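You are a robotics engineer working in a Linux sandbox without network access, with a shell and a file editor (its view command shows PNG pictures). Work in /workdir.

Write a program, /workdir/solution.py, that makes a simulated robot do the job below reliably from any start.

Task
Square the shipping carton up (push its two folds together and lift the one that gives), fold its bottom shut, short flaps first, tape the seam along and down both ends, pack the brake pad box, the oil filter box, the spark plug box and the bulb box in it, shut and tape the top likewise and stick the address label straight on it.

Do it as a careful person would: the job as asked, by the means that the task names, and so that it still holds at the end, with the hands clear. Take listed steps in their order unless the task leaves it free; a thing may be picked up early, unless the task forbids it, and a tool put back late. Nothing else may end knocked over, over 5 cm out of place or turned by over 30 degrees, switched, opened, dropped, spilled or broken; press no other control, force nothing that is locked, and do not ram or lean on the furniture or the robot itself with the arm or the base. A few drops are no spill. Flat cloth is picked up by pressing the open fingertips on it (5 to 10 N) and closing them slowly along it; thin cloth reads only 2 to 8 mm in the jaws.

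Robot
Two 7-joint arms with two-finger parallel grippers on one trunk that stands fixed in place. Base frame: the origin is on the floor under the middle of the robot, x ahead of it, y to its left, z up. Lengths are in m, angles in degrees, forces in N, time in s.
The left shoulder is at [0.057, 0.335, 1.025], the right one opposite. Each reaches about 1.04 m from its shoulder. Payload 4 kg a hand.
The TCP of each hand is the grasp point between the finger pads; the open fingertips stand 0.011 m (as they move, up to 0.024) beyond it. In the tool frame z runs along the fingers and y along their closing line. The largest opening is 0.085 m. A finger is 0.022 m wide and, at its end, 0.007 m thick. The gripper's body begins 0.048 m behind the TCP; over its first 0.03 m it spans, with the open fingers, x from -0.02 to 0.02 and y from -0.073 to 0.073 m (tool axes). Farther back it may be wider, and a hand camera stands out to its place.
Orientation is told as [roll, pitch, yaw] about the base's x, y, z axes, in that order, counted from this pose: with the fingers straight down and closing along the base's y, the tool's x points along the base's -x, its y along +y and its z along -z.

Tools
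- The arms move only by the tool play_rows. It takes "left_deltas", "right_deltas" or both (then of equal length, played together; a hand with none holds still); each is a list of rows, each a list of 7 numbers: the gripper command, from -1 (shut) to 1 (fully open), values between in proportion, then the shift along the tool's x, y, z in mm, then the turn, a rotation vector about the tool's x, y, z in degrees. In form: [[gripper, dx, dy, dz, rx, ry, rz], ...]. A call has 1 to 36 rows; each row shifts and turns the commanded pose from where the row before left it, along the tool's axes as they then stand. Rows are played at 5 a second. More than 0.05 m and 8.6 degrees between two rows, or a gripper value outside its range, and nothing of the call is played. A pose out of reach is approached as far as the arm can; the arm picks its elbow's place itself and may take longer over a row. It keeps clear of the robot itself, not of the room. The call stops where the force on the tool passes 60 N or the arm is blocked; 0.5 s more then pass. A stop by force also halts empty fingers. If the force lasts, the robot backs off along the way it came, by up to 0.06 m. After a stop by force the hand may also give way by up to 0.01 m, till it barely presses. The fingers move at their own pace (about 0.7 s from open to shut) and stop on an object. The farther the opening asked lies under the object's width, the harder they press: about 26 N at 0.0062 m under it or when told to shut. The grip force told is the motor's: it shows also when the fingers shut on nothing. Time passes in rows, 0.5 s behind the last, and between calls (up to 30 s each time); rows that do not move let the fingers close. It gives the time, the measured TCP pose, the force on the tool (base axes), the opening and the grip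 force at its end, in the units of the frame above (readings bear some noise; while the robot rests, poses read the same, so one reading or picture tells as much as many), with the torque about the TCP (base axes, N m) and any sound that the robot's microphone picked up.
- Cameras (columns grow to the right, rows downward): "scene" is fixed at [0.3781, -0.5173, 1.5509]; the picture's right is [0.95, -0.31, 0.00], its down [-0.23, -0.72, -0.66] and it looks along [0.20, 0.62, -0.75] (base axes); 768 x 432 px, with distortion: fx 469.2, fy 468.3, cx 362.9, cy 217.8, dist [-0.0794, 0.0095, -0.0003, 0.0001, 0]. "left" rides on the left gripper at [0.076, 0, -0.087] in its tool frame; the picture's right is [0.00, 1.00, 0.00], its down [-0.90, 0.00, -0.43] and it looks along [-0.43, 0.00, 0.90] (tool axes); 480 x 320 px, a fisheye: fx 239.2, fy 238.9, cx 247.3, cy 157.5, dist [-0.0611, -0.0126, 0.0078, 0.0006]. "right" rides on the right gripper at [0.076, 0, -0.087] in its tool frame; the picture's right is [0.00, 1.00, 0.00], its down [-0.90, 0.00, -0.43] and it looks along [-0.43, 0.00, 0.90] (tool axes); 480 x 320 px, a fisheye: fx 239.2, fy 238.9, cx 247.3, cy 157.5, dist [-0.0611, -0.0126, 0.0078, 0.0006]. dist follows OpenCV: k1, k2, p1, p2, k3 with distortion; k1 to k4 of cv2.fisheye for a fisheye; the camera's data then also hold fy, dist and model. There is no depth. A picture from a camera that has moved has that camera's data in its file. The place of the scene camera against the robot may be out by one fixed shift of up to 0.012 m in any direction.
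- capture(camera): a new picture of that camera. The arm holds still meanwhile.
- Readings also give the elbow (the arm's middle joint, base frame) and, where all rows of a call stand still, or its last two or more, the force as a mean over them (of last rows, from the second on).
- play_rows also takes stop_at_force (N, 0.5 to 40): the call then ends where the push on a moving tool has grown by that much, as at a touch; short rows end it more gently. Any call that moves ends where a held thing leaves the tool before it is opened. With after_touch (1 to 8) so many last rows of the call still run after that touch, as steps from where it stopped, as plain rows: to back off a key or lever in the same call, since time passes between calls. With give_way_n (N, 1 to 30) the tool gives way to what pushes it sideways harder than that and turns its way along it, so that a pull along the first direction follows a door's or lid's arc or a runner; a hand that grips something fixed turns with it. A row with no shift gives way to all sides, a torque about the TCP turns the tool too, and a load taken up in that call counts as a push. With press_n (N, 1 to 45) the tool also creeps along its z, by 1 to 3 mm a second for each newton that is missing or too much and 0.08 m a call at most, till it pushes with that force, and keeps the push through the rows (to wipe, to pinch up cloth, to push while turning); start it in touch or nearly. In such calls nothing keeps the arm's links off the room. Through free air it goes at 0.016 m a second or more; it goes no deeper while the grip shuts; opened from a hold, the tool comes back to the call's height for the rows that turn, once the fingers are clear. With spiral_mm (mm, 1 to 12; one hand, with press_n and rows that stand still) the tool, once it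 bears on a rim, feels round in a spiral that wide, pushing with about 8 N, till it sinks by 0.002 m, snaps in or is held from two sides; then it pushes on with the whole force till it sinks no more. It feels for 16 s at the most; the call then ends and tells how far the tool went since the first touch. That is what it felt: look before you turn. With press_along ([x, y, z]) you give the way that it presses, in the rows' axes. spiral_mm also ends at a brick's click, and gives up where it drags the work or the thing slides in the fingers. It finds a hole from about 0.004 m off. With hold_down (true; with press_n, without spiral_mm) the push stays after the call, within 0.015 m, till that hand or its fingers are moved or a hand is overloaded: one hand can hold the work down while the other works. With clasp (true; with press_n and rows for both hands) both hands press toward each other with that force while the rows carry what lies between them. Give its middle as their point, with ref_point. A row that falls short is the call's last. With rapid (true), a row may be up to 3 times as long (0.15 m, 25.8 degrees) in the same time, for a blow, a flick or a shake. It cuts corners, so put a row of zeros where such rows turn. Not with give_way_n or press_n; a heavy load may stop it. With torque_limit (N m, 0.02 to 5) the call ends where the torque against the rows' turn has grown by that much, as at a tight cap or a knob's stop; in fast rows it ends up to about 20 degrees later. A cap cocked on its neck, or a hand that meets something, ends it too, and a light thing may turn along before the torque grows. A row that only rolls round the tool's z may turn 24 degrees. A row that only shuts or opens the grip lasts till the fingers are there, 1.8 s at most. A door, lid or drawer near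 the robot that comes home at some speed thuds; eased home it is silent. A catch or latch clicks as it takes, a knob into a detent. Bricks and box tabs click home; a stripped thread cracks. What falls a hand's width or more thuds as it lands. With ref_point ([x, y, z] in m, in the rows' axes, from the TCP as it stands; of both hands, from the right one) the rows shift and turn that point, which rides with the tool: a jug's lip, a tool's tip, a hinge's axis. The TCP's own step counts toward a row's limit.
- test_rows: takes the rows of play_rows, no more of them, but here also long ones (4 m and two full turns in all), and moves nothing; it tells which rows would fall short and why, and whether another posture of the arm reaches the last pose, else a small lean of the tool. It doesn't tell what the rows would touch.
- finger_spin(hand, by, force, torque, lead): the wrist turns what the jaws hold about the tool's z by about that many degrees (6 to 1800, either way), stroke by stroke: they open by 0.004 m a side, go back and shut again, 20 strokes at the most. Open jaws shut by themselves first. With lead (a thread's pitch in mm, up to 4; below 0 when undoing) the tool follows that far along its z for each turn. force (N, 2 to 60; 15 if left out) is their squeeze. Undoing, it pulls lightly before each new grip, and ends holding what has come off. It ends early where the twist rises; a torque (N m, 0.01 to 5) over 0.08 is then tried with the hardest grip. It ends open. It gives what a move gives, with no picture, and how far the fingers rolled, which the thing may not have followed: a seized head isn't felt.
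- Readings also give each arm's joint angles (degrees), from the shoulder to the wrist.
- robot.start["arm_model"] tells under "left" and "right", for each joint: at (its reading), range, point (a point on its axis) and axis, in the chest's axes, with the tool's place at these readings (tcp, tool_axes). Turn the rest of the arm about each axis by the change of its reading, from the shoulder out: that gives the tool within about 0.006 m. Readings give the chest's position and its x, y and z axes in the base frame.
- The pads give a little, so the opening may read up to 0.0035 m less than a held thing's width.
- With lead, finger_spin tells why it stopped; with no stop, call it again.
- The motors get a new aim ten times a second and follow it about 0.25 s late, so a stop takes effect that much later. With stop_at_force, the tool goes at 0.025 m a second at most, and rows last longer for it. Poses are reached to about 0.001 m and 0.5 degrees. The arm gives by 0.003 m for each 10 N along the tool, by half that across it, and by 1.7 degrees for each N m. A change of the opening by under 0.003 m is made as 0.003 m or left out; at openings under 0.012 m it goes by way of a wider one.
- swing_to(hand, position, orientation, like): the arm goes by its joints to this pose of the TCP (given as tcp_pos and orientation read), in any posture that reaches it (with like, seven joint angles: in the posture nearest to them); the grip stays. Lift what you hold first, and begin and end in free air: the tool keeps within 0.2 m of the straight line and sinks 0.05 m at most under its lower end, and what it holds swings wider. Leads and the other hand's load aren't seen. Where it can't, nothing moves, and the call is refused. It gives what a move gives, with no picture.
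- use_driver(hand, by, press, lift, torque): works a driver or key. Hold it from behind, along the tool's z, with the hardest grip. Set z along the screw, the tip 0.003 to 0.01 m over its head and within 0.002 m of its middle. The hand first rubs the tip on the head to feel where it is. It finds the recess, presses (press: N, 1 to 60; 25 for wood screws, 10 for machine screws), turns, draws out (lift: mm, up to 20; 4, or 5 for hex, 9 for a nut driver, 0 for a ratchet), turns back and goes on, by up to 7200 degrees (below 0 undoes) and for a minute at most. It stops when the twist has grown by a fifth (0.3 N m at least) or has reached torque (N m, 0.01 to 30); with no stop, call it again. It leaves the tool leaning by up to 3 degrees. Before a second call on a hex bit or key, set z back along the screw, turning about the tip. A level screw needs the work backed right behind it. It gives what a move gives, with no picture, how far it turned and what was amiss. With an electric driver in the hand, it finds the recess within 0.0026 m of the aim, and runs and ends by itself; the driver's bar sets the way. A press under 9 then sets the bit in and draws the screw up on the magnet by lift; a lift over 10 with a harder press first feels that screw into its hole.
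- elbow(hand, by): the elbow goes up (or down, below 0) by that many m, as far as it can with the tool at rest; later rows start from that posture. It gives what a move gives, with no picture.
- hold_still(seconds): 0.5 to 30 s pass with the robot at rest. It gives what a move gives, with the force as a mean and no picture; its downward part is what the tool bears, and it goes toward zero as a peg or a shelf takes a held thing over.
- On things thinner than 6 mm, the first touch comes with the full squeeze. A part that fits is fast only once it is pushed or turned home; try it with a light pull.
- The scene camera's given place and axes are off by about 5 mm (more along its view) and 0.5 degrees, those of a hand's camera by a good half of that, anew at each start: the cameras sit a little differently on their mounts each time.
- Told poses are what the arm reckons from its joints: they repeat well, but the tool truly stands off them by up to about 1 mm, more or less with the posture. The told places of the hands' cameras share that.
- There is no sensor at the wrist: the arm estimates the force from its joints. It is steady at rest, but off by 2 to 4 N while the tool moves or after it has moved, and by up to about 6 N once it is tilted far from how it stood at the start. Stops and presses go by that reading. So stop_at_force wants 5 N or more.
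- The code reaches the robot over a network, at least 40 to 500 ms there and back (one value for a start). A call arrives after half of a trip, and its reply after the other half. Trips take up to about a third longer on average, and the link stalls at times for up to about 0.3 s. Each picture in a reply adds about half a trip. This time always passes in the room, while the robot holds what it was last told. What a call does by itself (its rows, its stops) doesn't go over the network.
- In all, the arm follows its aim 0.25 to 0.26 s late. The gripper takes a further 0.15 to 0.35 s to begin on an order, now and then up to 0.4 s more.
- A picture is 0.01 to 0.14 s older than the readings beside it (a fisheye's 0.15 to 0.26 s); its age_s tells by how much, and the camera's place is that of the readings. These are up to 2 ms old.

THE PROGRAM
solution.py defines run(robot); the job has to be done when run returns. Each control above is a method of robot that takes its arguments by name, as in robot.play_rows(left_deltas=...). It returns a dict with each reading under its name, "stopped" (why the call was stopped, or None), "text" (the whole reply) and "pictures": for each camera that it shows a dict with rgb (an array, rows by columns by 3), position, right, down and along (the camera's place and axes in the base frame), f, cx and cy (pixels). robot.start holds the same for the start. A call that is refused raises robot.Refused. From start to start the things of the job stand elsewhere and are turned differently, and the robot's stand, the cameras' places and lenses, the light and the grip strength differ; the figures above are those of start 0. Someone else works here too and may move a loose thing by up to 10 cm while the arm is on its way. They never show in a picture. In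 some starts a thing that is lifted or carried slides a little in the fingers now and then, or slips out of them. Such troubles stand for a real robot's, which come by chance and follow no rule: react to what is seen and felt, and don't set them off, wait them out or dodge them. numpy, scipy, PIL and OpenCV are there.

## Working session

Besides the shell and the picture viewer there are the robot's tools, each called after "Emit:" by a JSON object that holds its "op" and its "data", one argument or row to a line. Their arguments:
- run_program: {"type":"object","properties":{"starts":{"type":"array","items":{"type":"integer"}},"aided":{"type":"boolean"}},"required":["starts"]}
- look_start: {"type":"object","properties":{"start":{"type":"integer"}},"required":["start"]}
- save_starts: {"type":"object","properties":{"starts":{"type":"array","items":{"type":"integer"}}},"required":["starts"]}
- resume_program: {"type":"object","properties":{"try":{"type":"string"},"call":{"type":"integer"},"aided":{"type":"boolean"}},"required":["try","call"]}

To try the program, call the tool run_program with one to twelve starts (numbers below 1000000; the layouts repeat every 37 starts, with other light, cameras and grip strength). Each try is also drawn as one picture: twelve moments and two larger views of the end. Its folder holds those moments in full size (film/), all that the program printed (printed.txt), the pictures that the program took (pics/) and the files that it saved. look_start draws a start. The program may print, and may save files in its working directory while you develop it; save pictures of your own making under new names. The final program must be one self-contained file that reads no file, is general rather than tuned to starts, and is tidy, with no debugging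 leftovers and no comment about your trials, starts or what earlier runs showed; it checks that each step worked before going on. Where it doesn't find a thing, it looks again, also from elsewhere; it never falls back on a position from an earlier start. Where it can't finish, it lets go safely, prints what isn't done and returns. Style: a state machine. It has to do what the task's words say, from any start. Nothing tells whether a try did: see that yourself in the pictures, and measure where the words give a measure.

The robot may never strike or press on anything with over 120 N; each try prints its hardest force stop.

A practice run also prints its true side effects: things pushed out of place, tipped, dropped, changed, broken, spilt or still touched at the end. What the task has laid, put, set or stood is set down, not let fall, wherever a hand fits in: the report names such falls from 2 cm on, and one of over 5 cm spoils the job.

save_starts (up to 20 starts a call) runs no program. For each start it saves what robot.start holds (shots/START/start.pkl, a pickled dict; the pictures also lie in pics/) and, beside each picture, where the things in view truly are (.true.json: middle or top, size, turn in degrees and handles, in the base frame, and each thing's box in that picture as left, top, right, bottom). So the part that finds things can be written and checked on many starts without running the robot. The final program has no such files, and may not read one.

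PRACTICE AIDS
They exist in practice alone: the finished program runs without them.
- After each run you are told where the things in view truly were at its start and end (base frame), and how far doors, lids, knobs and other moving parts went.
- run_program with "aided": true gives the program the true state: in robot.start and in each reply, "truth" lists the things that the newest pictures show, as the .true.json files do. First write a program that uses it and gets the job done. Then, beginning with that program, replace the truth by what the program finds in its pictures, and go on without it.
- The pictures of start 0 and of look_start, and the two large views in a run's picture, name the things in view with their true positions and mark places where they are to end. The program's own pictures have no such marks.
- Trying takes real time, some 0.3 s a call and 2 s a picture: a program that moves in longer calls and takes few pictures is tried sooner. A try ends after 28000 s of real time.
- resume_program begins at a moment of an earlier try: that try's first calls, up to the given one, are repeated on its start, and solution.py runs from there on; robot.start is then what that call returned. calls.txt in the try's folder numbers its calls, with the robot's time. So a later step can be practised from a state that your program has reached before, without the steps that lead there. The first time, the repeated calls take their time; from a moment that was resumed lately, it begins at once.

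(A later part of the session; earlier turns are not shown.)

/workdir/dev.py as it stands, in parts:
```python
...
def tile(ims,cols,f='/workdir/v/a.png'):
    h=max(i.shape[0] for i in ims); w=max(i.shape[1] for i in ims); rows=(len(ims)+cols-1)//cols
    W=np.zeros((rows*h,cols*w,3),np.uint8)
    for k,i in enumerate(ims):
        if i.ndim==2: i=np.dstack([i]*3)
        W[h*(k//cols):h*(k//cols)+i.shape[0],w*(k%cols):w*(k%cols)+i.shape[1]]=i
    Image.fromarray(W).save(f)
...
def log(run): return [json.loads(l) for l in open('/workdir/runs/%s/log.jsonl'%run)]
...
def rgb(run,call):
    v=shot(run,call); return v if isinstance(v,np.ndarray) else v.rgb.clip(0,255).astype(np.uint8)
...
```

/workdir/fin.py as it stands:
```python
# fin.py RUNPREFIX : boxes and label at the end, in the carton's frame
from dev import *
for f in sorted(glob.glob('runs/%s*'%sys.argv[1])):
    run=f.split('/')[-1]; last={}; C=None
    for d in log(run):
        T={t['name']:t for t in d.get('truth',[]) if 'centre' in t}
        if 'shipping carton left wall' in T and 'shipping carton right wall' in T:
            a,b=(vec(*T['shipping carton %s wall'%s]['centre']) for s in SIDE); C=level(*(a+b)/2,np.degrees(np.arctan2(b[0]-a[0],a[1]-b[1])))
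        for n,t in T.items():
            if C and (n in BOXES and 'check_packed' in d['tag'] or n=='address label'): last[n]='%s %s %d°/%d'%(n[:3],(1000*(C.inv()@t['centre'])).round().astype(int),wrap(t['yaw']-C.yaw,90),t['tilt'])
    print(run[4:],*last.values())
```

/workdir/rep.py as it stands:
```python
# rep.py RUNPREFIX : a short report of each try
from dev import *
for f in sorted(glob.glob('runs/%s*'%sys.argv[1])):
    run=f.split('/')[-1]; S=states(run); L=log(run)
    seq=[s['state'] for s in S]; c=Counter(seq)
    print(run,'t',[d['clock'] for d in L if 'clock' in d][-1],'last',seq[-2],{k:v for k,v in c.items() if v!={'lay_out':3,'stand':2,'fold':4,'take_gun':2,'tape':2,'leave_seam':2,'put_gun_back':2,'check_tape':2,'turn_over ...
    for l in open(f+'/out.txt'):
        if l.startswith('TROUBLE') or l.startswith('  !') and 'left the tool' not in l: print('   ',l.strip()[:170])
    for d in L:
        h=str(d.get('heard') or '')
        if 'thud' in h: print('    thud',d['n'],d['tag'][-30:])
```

```bash
cd /workdir; cp -r src old/src_067; python3 rep.py 067 | cut -c1-190 | grep -v "not to be seen"; python3 fin.py 067; python3 - <<'E'
from dev import *
run='067_start40'
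c=[d['n'] for d in log(run) if d['name']=='capture' and 'take_box' in d['tag'] and d['kw']['camera']=='left']
t=[l for l in open('runs/%s/out.txt'%run) if 'bulb' in l]; print(''.join(t[:9]))
n=[int(l.split()[1]) for l in t if 'see ' in l][1:7]
tile([rgb(run,i) for i in n],3)
E
```

```text
067_start37 t 1058.5 last tidy_up {'take_box': 5}
    TROUBLE 272 the brake pad box is not where it was [('take_box', 1491), ('close_in', 1191), ('expect', 1138)]
067_start39 t 893.5 last tidy_up {'take_gun': 3, 'put_gun_back': 3, 'tidy_up': 2}
    TROUBLE 100 the tape gun slipped out of the fingers [('take_gun', 1406), ('lift_gun', 1282), ('move', 323)]
    ! 223 work:1617/state:1697/pack_box:1513  row 6 (left hand): the force on the tool changed by as much as was asked; the commanded pose now lies on the row's line, as far 
    ! 269 work:1617/state:1697/pack_box:1513  row 6 (left hand): the force on the tool changed by as much as was asked; the commanded pose now lies on the row's line, as far 
    TROUBLE 375 the tape gun slipped out of the fingers [('put_gun_back', 1452), ('set_gun_down', 1292), ('come_down', 1162)]
    thud 100 97/take_gun:1406/lift_gun:1282
    thud 375 un_back:1452/set_gun_down:1292
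067_start40 t 649.9 last take_box {'fold': 2, 'take_gun': 1, 'tape': 1, 'leave_seam': 1, 'put_gun_back': 1, 'check_tape': 1, 'take_box': 8, 'pack_box': 1, 'check_packed': 1}
    TROUBLE 226 the bulb box is not where it was [('take_box', 1491), ('close_in', 1191), ('expect', 1138)]
067_start41 t 1030.2 last tidy_up {'take_box': 5}
    TROUBLE 259 the spark plug box is not where it was [('take_box', 1491), ('close_in', 1191), ('expect', 1138)]
067_start42 t 985.9 last tidy_up {}
067_start45 t 1000.0 last tidy_up {'lay_out': 2}
    ! 199 work:1617/state:1697/pack_box:1513  row 6 (left hand): the force on the tool changed by as much as was asked; the commanded pose now lies on the row's line, as far 
067_start46 t 912.1 last tidy_up {}
067_start47 t 857.4 last tidy_up {'put_gun_back': 3}
    TROUBLE 143 stopped (right hand): the held thing left the tool; the commanded pose is now the measured one [('put_gun_back', 1452), ('set_gun_down', 1292), ('come_down', 
    thud 143 un_back:1452/set_gun_down:1292
067_start50 t 842.0 last take_gun {'take_gun': 8, 'tape': 1, 'leave_seam': 1, 'check_tape': 1}
    TROUBLE 150 the tape gun slipped out of the fingers [('put_gun_back', 1452), ('set_gun_down', 1292), ('come_down', 1163)]
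    thud 150 un_back:1452/set_gun_down:1292
    thud 151 work:1620/recover:1595
067_start52 t 822.2 last tidy_up {'lay_out': 2}
067_start56 t 831.5 last tidy_up {}
067_start69 t 947.5 last tidy_up {}
start37 add [43 -2 50] 0°/0 bra [ 28  55 -28] 0°/0 oil [-34 -15 -20] 0°/4 spa [-39  59 -30] 0°/0 bul [ 31 -65 -24] 0°/0
start39 add [40  0 50] 0°/0 bra [ 30  55 -28] 0°/0 oil [-33 -14 -20] 0°/4 spa [-39  58 -30] 0°/0 bul [ 32 -68 -24] 0°/0
start40 add [258 299  25] 0°/0 bra [  9 226 -35] 25°/0 oil [-32 -13 -20] 1°/4 spa [120 212 -37] -6°/0 bul [ 96 322 -31] 5°/0
start41 add [40 -4 50] 0°/0 bra [ 27  58 -28] 0°/0 oil [-32 -17 -20] 0°/5 spa [-38  61 -30] -1°/0 bul [ 30 -65 -24] 0°/0
start42 add [42 -1 50] 0°/0 bra [ 26  56 -28] -2°/0 oil [-34 -16 -20] 0°/5 spa [-40  58 -30] 0°/0 bul [ 31 -66 -24] 0°/0
start45 add [40 -2 50] 0°/0 bra [ 26  58 -28] 0°/0 oil [-32 -13 -20] 0°/4 spa [-39  59 -30] 0°/0 bul [ 34 -65 -24] 0°/0
start46 add [41  0 50] 0°/0 bra [ 27  56 -28] 0°/0 oil [-33 -14 -20] 0°/4 spa [-39  58 -30] 0°/0 bul [ 32 -68 -24] 0°/0
start47 add [41 -3 50] 0°/0 bra [ 29  57 -28] -1°/0 oil [-29 -15 -20] 0°/4 spa [-39  58 -30] 0°/0 bul [ 32 -66 -24] 0°/0
start50 add [392  67  25] -32°/0 bra [ 27  58 -28] 0°/0 oil [-32 -16 -20] 1°/5 spa [-40  57 -30] 0°/0 bul [ 29 -67 -24] 0°/0
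start52 add [41 -4 50] 0°/0 bra [ 27  53 -28] 0°/0 oil [-31 -18 -20] 1°/5 spa [-39  57 -30] -1°/0 bul [ 31 -70 -24] 0°/0
start56 add [40 -4 50] 0°/0 bra [ 28  56 -28] 0°/0 oil [-32 -18 -20] 0°/5 spa [-40  56 -30] 0°/0 bul [ 33 -69 -24] 0°/0
start69 add [42 -1 50] 0°/0 bra [ 30  58 -28] -1°/0 oil [-28 -16 -20] 1°/4 spa [-41  61 -30] 0°/0 bul [ 34 -65 -24] 0°/0
   see 41 bulb box [0.601, 0.3091, 0.759, 95.5609] [0.07 0.04 0.04] 0.97 | true ([0.602, 0.309, 0.759], -85.0, 0, '')
   see 199 bulb box [0.6011, 0.3094, 0.759, 95.7051] [0.07 0.04 0.04] 0.94 | true ([0.602, 0.309, 0.759], -85.0, 0, '')
   see 223 bulb box [0.6013, 0.3086, 0.759, 94.6626] [0.07 0.04 0.04] 0.96 | true ([0.602, 0.309, 0.759], -85.0, 0, '')
TROUBLE 226 the bulb box is not where it was [('take_box', 1491), ('close_in', 1191), ('expect', 1138)]
   see 238 bulb box [0.6835, 0.3033, 0.759, -87.272] [0.07 0.04 0.04] 0.55 | true ([0.68, 0.304, 0.759], -88.0, 0, '')
   see 240 bulb box [0.661, 0.3064, 0.759, -102.8525] [0.07 0.04 0.04] 0.32 | true ([0.68, 0.304, 0.759], -88.0, 0, '')
   see 242 bulb box [0.6786, 0.333, 0.761, 63.4316] [0.07 0.04 0.04] 0.19 | true ([0.68, 0.304, 0.759], -88.0, 0, '')
   see 244 bulb box [0.6602, 0.3058, 0.761, 76.2083] [0.07 0.04 0.04] 0.27 | true ([0.68, 0.304, 0.759], -88.0, 0, '')
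TROUBLE 244 the bulb box is not to be seen [('take_box', 1482), ('find_boxes', 1175), ('box', 1116)]
```

View /workdir/v/a.png

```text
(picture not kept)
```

```bash
cd /workdir && cat src/cam.py src/shapes.py
```

```text
# ---------------------------------------------------------------- seeing

HUES = {'brown': (32, 9), 'red': (4, 13), 'yellow': (49, 9), 'green': (130, 22), 'blue': (214, 20)}


def grow(mask, pixels):
    """The mask widened by so many pixels (narrowed, below 0)."""
    kernel = cv2.getStructuringElement(cv2.MORPH_ELLIPSE, (2 * abs(pixels) + 1,) * 2)
    return (cv2.dilate if pixels > 0 else cv2.erode)(mask.astype(np.uint8), kernel) > 0


def blobs(mask, gap=2):
    """The outer contours of a mask whose narrow gaps are closed."""
    closed = grow(grow(mask, gap), -gap).astype(np.uint8)
    return cv2.findContours(closed, cv2.RETR_EXTERNAL, cv2.CHAIN_APPROX_NONE)[0]


def filled(contours, shape):
    return cv2.drawContours(np.zeros(shape, np.uint8), contours, -1, 1, cv2.FILLED) > 0


def hull(mask):
    return filled([cv2.convexHull(cv2.findNonZero(mask.astype(np.uint8)))], mask.shape) if mask.any() else mask


def at_pixels(image, px, order=0):
    return map_coordinates(image, [px[..., 1], px[..., 0]], order=order, mode='nearest')


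class View:
    """A picture of a hand's fisheye camera, taken at the opening w."""

    def __init__(self, picture, grey=None, mount=np.zeros(6), w=OPEN):
        self.rgb = cv2.GaussianBlur(np.asarray(picture['rgb'], np.float32), (0, 0), 0.7) + 1
        self.told = Pose(picture['position'], axes(picture['along'], vec(*picture['right'])))
        self.f, self.c = vec(picture['f'], picture['fy']), vec(picture['cx'], picture['cy'])
        self.dist = vec(*picture['dist'])
        self.mount = mount
        self.grey = self.table_colour() if grey is None else grey
        balanced = (self.rgb / self.grey).astype(np.float32)
        self.hue, self.saturation, self.value = cv2.split(cv2.cvtColor(balanced, cv2.COLOR_RGB2HSV))
        u, v = np.meshgrid(*((np.arange(n) - c) / f for n, c, f in zip(self.hue.shape[::-1], self.c, self.f)))
        aside = abs(u) + 0.02 - 3.53 * w
        fingers = (v > 0.07 + 0.82 * w) & (aside > 0) & (aside < 0.12 + v + 2 * (OPEN - w) * v) | (v > 0.53)
        self.clear = ~fingers & (np.hypot(u, v) < 0.98)
        self.clear[[0, 1, -2, -1]] = self.clear[:, [0, 1, -2, -1]] = False

    def table_colour(self):
        """The table's grey as this camera shows it; it sets white balance and brightness."""
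        spots = np.stack(np.meshgrid(np.linspace(0.5, 0.8, 30), np.linspace(-0.4, 0.45, 80), TABLE), -1)
        px = self.project(spots.reshape(-1, 3))
        rgb = np.stack([at_pixels(plane, px) for plane in cv2.split(self.rgb)], -1)
        rgb = rgb[(rgb.min(1) > 0.5 * np.median(rgb)) & (rgb.max(1) < 1.45 * rgb.min(1))]
        return np.median(rgb / rgb.mean(1, keepdims=True), 0) * np.median(rgb)

    def camera(self, mount=None):
        """The camera's pose, corrected by how it sits on its mount (shift and rotation vector)."""
        mount = self.mount if mount is None else mount
        return self.told @ Pose(mount[:3], cv2.Rodrigues(mount[3:])[0])

    def project(self, points, mount=None):
        q = self.camera(mount).inv() @ points
        r = np.maximum(np.hypot(q[..., 0], q[..., 1]), 1e-9)
        angle = np.arctan2(r, q[..., 2])
        bent = angle * np.polyval([*self.dist[::-1], 1], np.minimum(angle, 1.3) ** 2)
        return q[..., :2] * (bent / r)[..., None] * self.f + self.c

    def on_level(self, px, z):
        """The points at height z that these pixels show."""
        K = np.array([[self.f[0], 0, self.c[0]], [0, self.f[1], self.c[1]], [0, 0, 1]])
        xy = cv2.fisheye.undistortPoints(np.array(px, float).reshape(-1, 1, 2), K, self.dist).reshape(-1, 2)
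        camera = self.camera()
        rays = np.c_[xy, np.ones(len(xy))] @ camera.R.T
        return camera.p + rays * ((z - camera.p[2]) / np.minimum(rays[:, 2:], -1e-3))

    def coloured(self, colour):
        """The pixels of this colour, out to where its strength has fallen by half."""
        if colour == 'white':
            brightest = cv2.dilate(self.value, np.ones((5, 5)))
            darkest = cv2.erode(self.value, np.ones((5, 5)))
            edge = np.minimum((brightest + darkest) / 2, 0.85 * brightest)
            return (self.saturation < 0.17) & (brightest > 1.4) & (self.value > edge)
        hue, width = HUES[colour]
        chroma = self.saturation * self.value * (abs(wrap(self.hue - hue)) < width)
        strong = (chroma > 0.2) & (self.saturation > 0.16)
        shaded = (chroma > 0.06) & (self.saturation > 0.2) & grow(grow(strong, -1), 10)
        return (strong | shaded) & (chroma > 0.5 * cv2.dilate(chroma, np.ones((5, 5))))

    def pale(self, largest):
        """Print and glare: bright spots of weak colour, up to that many pixels each."""
        mask = (self.value > 1.3) & (self.saturation < 0.4) & ~grow(grow(self.coloured('brown'), -6), 9)
        _, labels, stats, _ = cv2.connectedComponentsWithStats(mask.astype(np.uint8))
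        return mask & (stats[:, cv2.CC_STAT_AREA] < largest)[labels]

    def around(self, mask, point, reach):
        """The larger blobs of the mask that lie round a point."""
        found = [blob for blob in blobs(mask) if cv2.contourArea(blob) > 40
                 and np.linalg.norm(self.on_level(blob.mean(0), point[2])[0] - point) < reach]
        least = 0.15 * max(map(cv2.contourArea, found), default=0)
        return filled([blob for blob in found if cv2.contourArea(blob) > least], mask.shape)

    def within(self, point, reach):
        """The pixels that show a level disc round a point."""
        rim = self.project([point + reach * vec(cosd(a), sind(a), 0) for a in range(0, 360, 10)])
        return filled([np.round(rim).astype(np.int32)], self.hue.shape)

    def patch(self, colour, point, reach):
        return Patch(self, self.around(self.coloured(colour), point, reach))


class Patch:
    """The pixels of a view that are taken to show one thing."""

    def __init__(self, view, mask):
        self.view, self.mask = view, mask
        inside, outside = (cv2.distanceTransform(m.astype(np.uint8), cv2.DIST_L2, 5) for m in (mask, ~mask))
        self.distance = np.clip(np.where(self.mask, 0.5 - inside, outside - 0.5), -99, 99)

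    def drawn(self, px, zoom=1):
        """The pixels that faces with these borders cover."""
        canvas = np.zeros(np.multiply(self.mask.shape, zoom), np.uint8)
        for face in np.round(px * zoom * 8).astype(np.int32):
            cv2.fillPoly(canvas, [face], 1, shift=3)
        return canvas > 0

    def on_outline(self, px):
        """Which points of the faces' borders lie on the visible outline of the whole."""
        canvas = self.drawn(px, 2)
        inner = grow(filled(blobs(canvas, 4), canvas.shape), -1)
        return ~at_pixels(inner, 2 * px) & at_pixels(self.view.clear, px)

    def overlap(self, px):
        """How much of the patch and of these faces is common to both."""
        drawn = self.drawn(px)
        return (drawn & self.mask & self.view.clear).sum() / max(1, ((drawn | self.mask) & self.view.clear).sum())

    def astray(self, faces, play):
        """The share of the patch that lies more than play off these faces; 1 if they should show and do not."""
        drawn, seen = self.drawn(self.view.project(borders(faces))), self.mask & self.view.clear
        if seen.sum() < 0.3 * (drawn & self.view.clear).sum() - 150:
            return 1.0
        distance = np.linalg.norm(faces - self.view.told.p, axis=-1).min()
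        return (seen & ~grow(drawn, int(play * self.view.f[0] / distance) + 1)).sum() / (seen.sum() + 300)

    def offset(self, px, z):
        """The level shift that brings the middle of these faces onto the patch's middle."""
        masks = [m & self.view.clear for m in (self.mask, self.drawn(px))]
        if not all(m.any() for m in masks):
            return np.zeros(2)
        seen, drawn = self.view.on_level([np.argwhere(m).mean(0)[::-1] for m in masks], z)
        return (seen - drawn)[:2]


def borders(faces, n=8):
    """Points along the borders of four-cornered faces."""
    f = np.arange(n)[:, None] / n
    return (faces[:, :, None] * (1 - f) + np.roll(faces, -1, 1)[:, :, None] * f).reshape(len(faces), -1, 3)


def fit_outline(patches, pixels, guess, spread, scales=(8, 2, 1)):
    """Fits a model's outline to the patches' outlines.

    pixels(x) gives the model's borders in each patch's view, spread how far x may stray from the guess.
    Returns x and the share of the outline that matches.
    """
    def misses(u):
        return np.concatenate([at_pixels(patch.distance, px[chosen], 1)
                               for patch, px, chosen in zip(patches, pixels(guess + u * spread), outlines)])

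    def cost(u):
        miss = misses(u)
        return np.r_[np.sign(miss) * scale * np.sqrt(np.log1p((miss / scale) ** 2)), u]

    def slopes(u):
        here = cost(u)
        return np.column_stack([(cost(u + step) - here) / 0.004 for step in 0.004 * np.eye(len(u))])

    u = np.zeros(len(guess))
    for scale in scales:
        outlines = [patch.on_outline(px) for patch, px in zip(patches, pixels(guess + u * spread))]
        if sum(chosen.sum() for chosen in outlines) < 20:
            return guess, 0.0
        u = least_squares(cost, u, slopes, max_nfev=12, ftol=1e-3).x
    return guess + u * spread, np.mean(abs(misses(u)) < 2)


def locate(patches, shape, near, yaws, joints=((),), play=()):
    """Finds a thing that stands level at the height of the pose near.

    shape(*angles) gives its faces; joints lists the likely angles, from which they may stray by play.
    Returns its pose, its angles and how well it matches, from 0 to 1.
    """
    def pixels(x):
        points = level(x[0], x[1], near.p[2], x[2]) @ borders(shape(*x[3:]))
        return [patch.view.project(points) for patch in patches]

    def centred(x):
        for _ in range(2):
            x[:2] += np.mean([patch.offset(px, near.p[2]) for patch, px in zip(patches, pixels(x))], 0)
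        return x

    def overlap(x):
        return np.mean([patch.overlap(px) for patch, px in zip(patches, pixels(x))])

    guesses = [np.r_[near.p[:2], near.yaw, angles] for angles in joints]
    guesses += [centred(np.r_[near.p[:2], near.yaw + yaw, angles]) for yaw in yaws for angles in joints]
    fits = [fit_outline(patches, pixels, guess, np.r_[0.05, 0.05, 20, play])
            for guess in sorted(guesses, key=overlap, reverse=True)[:3]]
    x, match = max(((x, share * overlap(x)) for x, share in fits), key=lambda fit: fit[1])
    return level(x[0], x[1], near.p[2], x[2]), x[3:], match


# ---------------------------------------------------------------- the things' shapes, as four-cornered faces

def prism(ring, shift):
    """The faces of a convex prism over a ring of points."""
    ring = np.array(ring, float)
    after = np.roll(ring, -1, 0)
    base = np.stack([ring[:-1], ring[1:], ring[-2::-1], ring[:0:-1]], 1)[:len(ring) // 2 - 1]
    return np.concatenate([np.stack([ring, after, after + shift, ring + shift], 1), base, base + shift])


def cuboid(size, middle=np.zeros(3)):
    return prism(middle + np.array([[1, 1, -1], [-1, 1, -1], [-1, -1, -1], [1, -1, -1]]) * size / 2, size[2] * Z)


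def carton_shape(upper=(0, 0, 0, 0), lower=0, shear=90):
    """The carton with its flaps folded in by these angles; upper goes -x, -y, +x, +y."""
    across, along = (HALF_WIDTH - BOARD) * vec(sind(shear), -cosd(shear), 0), (HALF_LENGTH - BOARD) * Y
    corners = [along - across, -along - across, across - along, across + along]
    faces = []
    for a, b, hinge, angle in zip(corners, corners[1:] + corners[:1], (LONG_HINGE, SHORT_HINGE) * 2, upper):
        run = unit(b - a)
        out = np.cross(run, Z)
        panels = [(-hinge * Z, Z, 2 * hinge, 0)]
        panels += [(hinge * end, cosd(fold) * end - sind(fold) * out, FLAP, 0.002)
                   for end, fold in ((Z, angle), (-Z, lower))]
        for root, rise, height, inset in panels:
            foot = np.array([a + inset * run, b - inset * run]) + root + BOARD / 2 * out
            middle = np.concatenate([foot, foot[::-1] + height * rise])
            faces += [middle + side * BOARD / 2 * np.cross(run, rise) for side in (1, -1)]
    return np.array(faces)


def lying_shape(shear):
    """The carton on its long wall; the frame lies on the table under its middle."""
    return Pose((BOARD + (HALF_WIDTH - BOARD) * sind(shear)) * Z, turn(Y, -90)) @ carton_shape(shear=shear)


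def flat_shape():
    return lying_shape(2)


def gun_shape(on_face=False):
    """The tape gun's red parts, hub and handle; its frame lies in the roller, x away from the handle.

    If it lies on its face, the hub is on the handle's other side and a plate hides some of both.
    """
    y, arc, front = (0.007, np.linspace(-156, -24, 8), -0.18) if on_face else (0.06, range(0, 360, 20), -0.1627)
    hub = [[-0.1045 + 0.0357 * cosd(a), y + 0.0357 * sind(a), 0.0256] for a in arc]
    handle = cuboid((front + 0.2947, HANDLE, 0.030), vec((front - 0.2947) / 2, 0.0335, -0.008 * on_face))
    return np.concatenate([prism(hub, 0.002 * Z), handle])


def label_shape():
    return cuboid((*LABEL, 0))[-1:]
```

```bash
cd /workdir && cat > t8.py <<'E'
from dev import *
for run,a,b in (('067_start50',140,153),('067_start47',138,152),('067_start39',97,104),('067_start39',370,378)):
    print(run)
    for d in log(run):
        if a<=d['n']<=b and d['name']!='refused':
            t=next((t for t in d.get('truth',[]) if 'gun' in t['name']),None)
            if d['name']=='capture': print(d['n'],'cap',t and (t['centre'],t['yaw'],t['tilt'])); continue
            print(d['n'],d['name'][:5],d['tag'][-20:],round(d['clock'],1),np.round(d['right_tcp_pos'],3),np.round(d['right_orientation']),'w %.1f F %.0f'%(1000*d['right_gripper_width'],d['right_grasp_force']),t and (t['centre'],t['yaw'],t['tilt']),(d['stopped'] or '')[:40],d.get('heard') or '')
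E
python3 t8.py
```

```text
067_start50
140 play_ e:1430/lay_tape:1271 313.5 [0.427 0.102 1.033] [-69. -32. 103.] w 22.1 F 43 ([0.462, 0.071, 1.02], -41.0, 90) stopped in row 3 (left hand): the held t rip
141 play_ e:1430/lay_tape:1271 315.2 [0.427 0.101 1.026] [-69. -32. 103.] w 22.1 F 43 ([0.462, 0.07, 1.012], -41.0, 90)  
142 cap ([0.462, 0.07, 1.012], -41.0, 90)
143 play_ e:1430/lay_tape:1271 317.6 [0.428 0.101 0.994] [-69. -32. 103.] w 22.1 F 43 ([0.462, 0.07, 0.981], -41.0, 90)  rip
144 play_ m:1437/lead_gun:1252 318.8 [0.416 0.11  0.996] [-67. -34. 102.] w 22.1 F 43 ([0.45, 0.08, 0.981], -42.0, 90)  
145 play_ 1697/leave_seam:1443 320.1 [0.416 0.11  0.996] [-67. -34. 102.] w 22.1 F 43 ([0.45, 0.079, 0.981], -42.0, 90) stopped in row 2 (left hand): the held t 
146 play_ 1697/leave_seam:1443 323.2 [0.416 0.11  0.996] [-67. -34. 102.] w 22.1 F 43 ([0.45, 0.08, 0.981], -42.0, 90)  
147 play_ m:1445/lead_gun:1252 329.7 [ 0.733 -0.168  1.166] [ -0. -60.  49.] w 22.1 F 43 ([0.746, -0.18, 1.122], 160.0, 90)  snap
148 play_ 1697/leave_seam:1447 330.7 [ 0.733 -0.168  1.17 ] [ -0. -60.  49.] w 22.1 F 42 ([0.746, -0.181, 1.126], 168.0, 90)  
149 play_ 52/set_gun_down:1292 335.4 [ 0.7   -0.46   1.081] [   0.   30. -174.] w 22.1 F 42 ([0.742, -0.439, 1.081], 5.0, 1)  
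150 play_ 52/set_gun_down:1292 337.2 [ 0.7   -0.46   0.975] [   0.   30. -174.] w 0.0 F 34 None stopped in row 5 (right hand): the held  thud
151 play_ rk:1620/recover:1595 338.6 [ 0.7   -0.46   0.975] [   0.   30. -174.] w 0.0 F 33 None  thud, thud
152 play_ rk:1620/recover:1595 340.4 [ 0.684 -0.46   1.05 ] [   0.   30. -174.] w 0.0 F 34 None  
153 play_ ook:1200/carton:1099 343.2 [ 0.557 -0.208  1.141] [-30.  21. 168.] w 85.2 F 0 None  
067_start47
138 play_ 1697/leave_seam:1447 272.1 [ 0.732 -0.169  1.17 ] [  0. -58.  49.] w 22.1 F 30 ([0.745, -0.181, 1.124], 154.0, 90)  
139 swing 52/set_gun_down:1292 275.0 [ 0.822 -0.235  1.175] [-60. -32.  92.] w 22.1 F 30 ([0.853, -0.269, 1.157], -49.0, 86)  
140 swing 52/set_gun_down:1292 277.2 [ 0.828 -0.228  1.194] [-72.  -0. 108.] w 22.1 F 30 ([0.866, -0.257, 1.202], -41.0, 75)  
141 swing 52/set_gun_down:1292 279.4 [ 0.801 -0.219  1.198] [-71.  21. 120.] w 22.1 F 30 ([0.843, -0.234, 1.22], -30.0, 63)  
142 swing 52/set_gun_down:1292 281.8 [ 0.755 -0.234  1.165] [-55.  37. 139.] w 22.1 F 30 ([0.798, -0.233, 1.188], -14.0, 45)  
143 swing 52/set_gun_down:1292 284.5 [ 0.617 -0.392  1.087] [ -4.  32. 178.] w 0.0 F 22 ([0.708, -0.432, 0.769], 1.0, 0) stopped (right hand): the held thing lef thud
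144 play_ rk:1620/recover:1595 285.7 [ 0.617 -0.39   1.086] [ -4.  32. 178.] w 0.0 F 22 ([0.708, -0.432, 0.769], 1.0, 0)  
145 play_ rk:1620/recover:1595 287.4 [ 0.617 -0.391  1.169] [ -4.  32. 178.] w 0.0 F 22 None  
146 play_ 52/set_gun_down:1292 289.3 [ 0.599 -0.409  1.078] [  -0.   30. -180.] w 0.0 F 21 ([0.708, -0.432, 0.769], 1.0, 0)  
147 play_ 52/set_gun_down:1292 291.9 [ 0.597 -0.409  0.867] [  -0.   30. -180.] w 0.0 F 22 ([0.708, -0.432, 0.769], 1.0, 0)  
148 cap ([0.708, -0.432, 0.769], 1.0, 0)
149 cap ([0.708, -0.432, 0.769], 1.0, 0)
150 play_ 52/set_gun_down:1294 293.8 [ 0.53  -0.409  0.838] [  -0.   46. -180.] w 0.0 F 22 ([0.708, -0.432, 0.769], 1.0, 0)  
151 play_ 52/set_gun_down:1295 295.6 [ 0.53  -0.409  0.808] [  -0.   46. -180.] w 0.0 F 22 ([0.708, -0.432, 0.769], 1.0, 0)  
152 play_ 7/let_go_of_gun:1300 297.6 [ 0.53  -0.409  0.808] [  -0.   46. -180.] w 59.9 F 0 ([0.708, -0.432, 0.769], 1.0, 0)  
067_start39
97 play_ n:1406/lift_gun:1279 200.6 [ 0.598 -0.455  0.768] [  -0.   30. -155.] w 60.1 F 0 ([0.628, -0.421, 0.769], 25.0, 0)  
98 play_ n:1406/lift_gun:1280 203.0 [ 0.598 -0.454  0.769] [   0.   30. -154.] w 22.1 F 32 ([0.629, -0.42, 0.769], 26.0, 0)  
99 play_ n:1406/lift_gun:1281 204.8 [ 0.598 -0.455  0.819] [  -0.   30. -155.] w 22.1 F 32 ([0.629, -0.421, 0.819], 26.0, 0)  
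100 play_ n:1406/lift_gun:1282 207.2 [ 0.598 -0.455  1.08 ] [   0.   30. -154.] w 0.0 F 25 ([0.638, -0.417, 0.774], 23.0, 2) stopped in row 9 (right hand): the held  thud
101 play_ rk:1620/recover:1595 208.5 [ 0.598 -0.454  1.08 ] [   0.   30. -154.] w 0.0 F 25 ([0.636, -0.414, 0.769], 12.0, 0)  
102 play_ rk:1620/recover:1595 209.7 [ 0.584 -0.461  1.106] [   0.   30. -154.] w 0.0 F 25 ([0.636, -0.414, 0.769], 12.0, 0)  
103 play_ ook:1200/carton:1099 212.9 [ 0.552 -0.225  1.141] [-30.  21. 168.] w 85.3 F 0 None  
104 cap None
067_start39
370 play_ e:1430/lay_tape:1271 728.6 [0.434 0.091 0.918] [-69. -32. 101.] w 22.4 F 32 ([0.467, 0.061, 0.905], -42.0, 90)  rip, snap, rip
371 play_ m:1437/lead_gun:1252 729.6 [0.42  0.102 0.922] [-67. -34. 100.] w 22.4 F 32 ([0.453, 0.072, 0.906], -43.0, 90)  
372 play_ 1697/leave_seam:1443 732.3 [0.421 0.102 0.921] [-67. -34. 100.] w 22.4 F 32 ([0.453, 0.072, 0.906], -43.0, 90)  
373 play_ m:1445/lead_gun:1252 738.5 [ 0.732 -0.184  1.09 ] [  0. -60.  48.] w 22.1 F 32 ([0.745, -0.195, 1.046], 157.0, 90)  snap
374 play_ 1697/leave_seam:1447 739.9 [ 0.732 -0.185  1.17 ] [  0. -60.  48.] w 22.1 F 32 ([0.745, -0.196, 1.126], 160.0, 90)  
375 play_ 52/set_gun_down:1292 744.6 [ 0.606 -0.432  1.086] [  -9.   27. -169.] w 0.0 F 22 ([0.73, -0.412, 0.769], 40.0, 0) stopped in row 20 (right hand): the held thud
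376 play_ rk:1620/recover:1595 745.8 [ 0.606 -0.432  1.086] [  -9.   27. -169.] w 0.0 F 21 ([0.731, -0.412, 0.769], 39.0, 0)  
377 play_ rk:1620/recover:1595 747.1 [ 0.593 -0.439  1.112] [  -9.   27. -169.] w 0.0 F 21 ([0.731, -0.412, 0.769], 39.0, 0)  
378 play_ ook:1200/carton:1099 749.5 [ 0.557 -0.219  1.054] [-31.  21. 168.] w 84.8 F 0 None  
```

```bash
cd /workdir && cat > t8.py <<'E'
from dev import *
for f in sorted(glob.glob('runs/0[4-6]*/log.jsonl')):
    run=f.split('/')[1]; L=[d for d in log(run) if d['name']!='refused']; last=None
    for i,d in enumerate(L):
        if d['name']=='capture': continue
        if last and abs(last['right_gripper_width']-0.022)<0.003 and last['right_grasp_force']>15 and d['right_gripper_width']<0.003:
            t=[t for e in L[i+1:i+300] for t in e.get('truth',[]) if 'gun' in t['name']][:1]
            print(run,d['n'],d['name'][:5],d['tag'][-20:],np.round(last['right_tcp_pos'],2),np.round(d['right_tcp_pos'],2),np.round(d['right_orientation']),[(t['centre'],t['yaw'],t['tilt']) for t in t])
        last=d
run='067_start50'
c=[d['n'] for d in log(run) if d['name']=='capture' and d['kw']['camera']=='right' and ('lift_gun' in d['tag'] or 'survey' in d['tag'] or d['n'] in range(80,105))]
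print(c); tile([rgb(run,n) for n in c[:6]],3)
E
python3 t8.py
```

```text
053_start11 125 play_ 85/set_gun_down:1147 [ 0.63 -0.41  1.05] [ 0.63 -0.41  0.87] [  -0.   30. -170.] [([0.652, -0.448, 0.767], 41.0, 176)]
055_start17 17 play_ t:1563/lift_gun:1186 [ 0.72 -0.27  1.06] [ 0.72 -0.27  1.07] [-20. -35.  47.] []
056_start17 17 play_ t:1566/lift_gun:1189 [ 0.73 -0.27  1.05] [ 0.63 -0.3   0.87] [  4. -43.  10.] [([0.725, -0.345, 0.789], 126.0, 90)]
059_start16 477 play_ n:1353/lift_gun:1230 [ 0.59 -0.43  0.82] [ 0.59 -0.43  1.04] [  0.  30. 161.] [([0.553, -0.421, 0.767], 50.0, 174)]
059_start16 514 play_ n:1353/lift_gun:1230 [ 0.65 -0.46  0.82] [ 0.65 -0.46  0.96] [  -0.   30. -180.] [([0.651, -0.509, 0.769], 17.0, 0)]
059_start16 535 play_ 65/set_gun_down:1240 [ 0.77 -0.28  1.17] [ 0.65 -0.38  1.09] [-20.  -0. 122.] []
062_start27 98 play_ n:1376/lift_gun:1260 [ 0.61 -0.45  0.77] [ 0.55 -0.45  0.98] [ -0.   0. 169.] [([0.562, -0.453, 0.769], 0.0, 0)]
064_start29 327 play_ n:1400/lift_gun:1276 [ 0.61 -0.4   0.82] [ 0.61 -0.4   1.02] [   0.   30. -151.] [([0.593, -0.44, 0.767], 79.0, 176)]
067_start39 100 play_ n:1406/lift_gun:1282 [ 0.6  -0.46  0.82] [ 0.6  -0.45  1.08] [   0.   30. -154.] [([0.636, -0.414, 0.769], 12.0, 0)]
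067_start39 375 play_ 52/set_gun_down:1292 [ 0.73 -0.18  1.17] [ 0.61 -0.43  1.09] [  -9.   27. -169.] [([0.731, -0.412, 0.769], 39.0, 0)]
067_start47 143 swing 52/set_gun_down:1292 [ 0.75 -0.23  1.17] [ 0.62 -0.39  1.09] [ -4.  32. 178.] [([0.708, -0.432, 0.769], 1.0, 0)]
067_start50 150 play_ 52/set_gun_down:1292 [ 0.7  -0.46  1.08] [ 0.7  -0.46  0.97] [   0.   30. -174.] []
[5, 8, 82, 91, 100, 102, 105, 327, 329, 331, 333, 340, 342, 344, 346, 353, 355, 357, 359, 366, 368, 370, 372, 379, 381, 383, 385, 392, 394, 396, 398, 405, 407, 409, 411]
```

View /workdir/v/a.png

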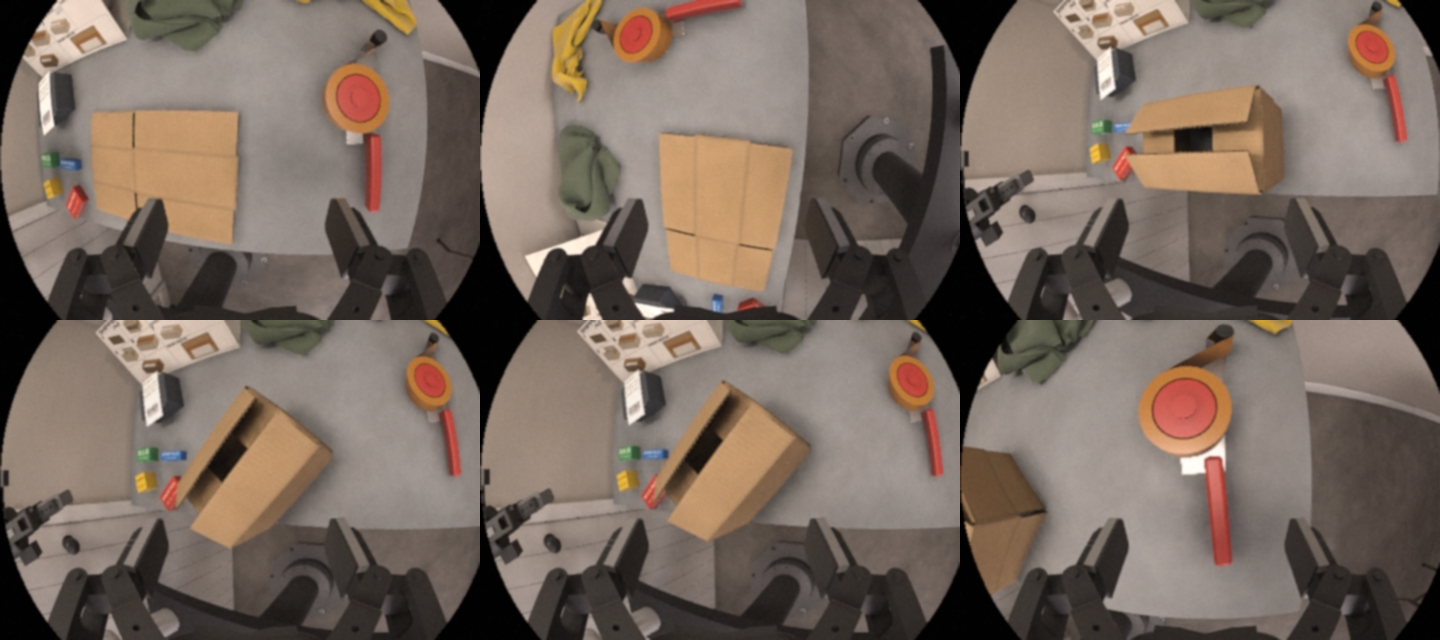

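```bash
cd /workdir && cat > t8.py <<'E'
from dev import *
n=0
for f in sorted(glob.glob('runs/0[4-6]*/log.jsonl')):
    run=f.split('/')[1]; L=[d for d in log(run) if d['name']!='refused']; n+=any('pack' in d['tag'] for d in L)
    for l in open('runs/%s/out.txt'%run):
        m=re.match(r'TROUBLE (\d+) the (.* box|label) slipped',l)
        if m:
            c=int(m[1]); d=[d for d in L if d['n']==c][0]
            t=[t for e in L if e['n']>c for t in e.get('truth',[]) if m[2] in t['name']][:1]
            print(run,c,m[2],d['tag'][-14:],np.round(d['left_tcp_pos'],2),[(t['centre'],t['yaw'],t['tilt']) for t in t])
print(n)
E
python3 t8.py; cat dryeyes.py
```

```text
062_start11 251 spark plug box /take_box:1466 [0.66 0.24 0.89] [([0.675, 0.24, 0.753], -148.0, 0)]
062_start35 321 spark plug box /take_box:1466 [0.65 0.15 0.85] [([0.635, 0.178, 0.753], 72.0, 0)]
062_start35 334 spark plug box /take_box:1466 [0.55 0.14 0.98] [([0.551, 0.168, 0.753], 69.0, 0)]
066_start27 307 spark plug box /pack_box:1512 [0.53 0.14 0.98] [([0.535, 0.181, 0.753], -84.0, 0)]
67
class Dummy:
    def patch(self,*a): return None
gun_patch=box_patch=label_patch=lambda *a: None
def _grasp(self,hand,name,w,width): self.move(**{hand:self.aim[hand].jaws(w)}); self.holding[hand]=self.last=name
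Arms.grasp=_grasp
_pause=Arms.pause
def pause(self,s): _pause(self,s); e=self.robot.job.eyes; e.shear=90; e.flaps=(50,90,50,90) if s<10 else (0,0,0,0)
Arms.pause=pause
class Eyes(Eyes):
    shear=2; was=False
    def view(self,h): return Dummy()
    def expect(self,*a): pass
    def survey(self):
        L=LAY[N]; C=level(*L['flat']); flat=level(L['edge']+0.16,C.p[1],TABLE)
        for q in (False,True): self.views(**{hand: surveying(side, flat.p, q) for hand, side in SIDE.items()})
        return L['edge'],C,level(*L['gun']),level(*L['label']),{k:(level(*v),BOXES[k][1]) for k,v in L['boxes'].items()}
    def find(self,what,near,stations,fit):
        if self.robot.job.upright!=self.was: self.was=True; self.flaps=(0,0,0,0)
        if fit is fit_lying: self.form=lying_shape(self.shear)
        if fit is fit_standing: self.form=carton_shape(self.flaps)
        self.views(**stations(near))
        if getattr(fit,'func',0) is fit_rolled:
            self.form=carton_shape(); return near,{0.79:0,0.86:180}.get(round(near.p[2],2),90)
        return near,([self.shear] if fit is fit_lying else self.flaps if fit is fit_standing else BOXES[what][1] if what in BOXES else False)
    def gun_grip(self): self.flaps=(90,)*4; return GUN_GRIP.turned(Y,-float(os.environ.get('DROOP',0)))
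    def taped(self,carton): self.views(**{hand: carton @ facing_end(side) for hand, side in SIDE.items()}); return 1

    def contents(self,carton):
        self.views(**{hand: viewing(side, carton.p) for hand, side in SIDE.items()}); return [self.arms.last]
free_end=lambda *a: HALF_WIDTH/2
_fb=Job.free_box
def free_box(self):
    n,a,b=self.best_way(box_drags,(Pose([self.edge - 0.5, 0, TABLE]), (1, 4, 0.024))); r=_fb(self); self.boxes[n]=(self.boxes[n][0]+(b.p-a.p),self.boxes[n][1]); return r
Job.free_box=free_box
```

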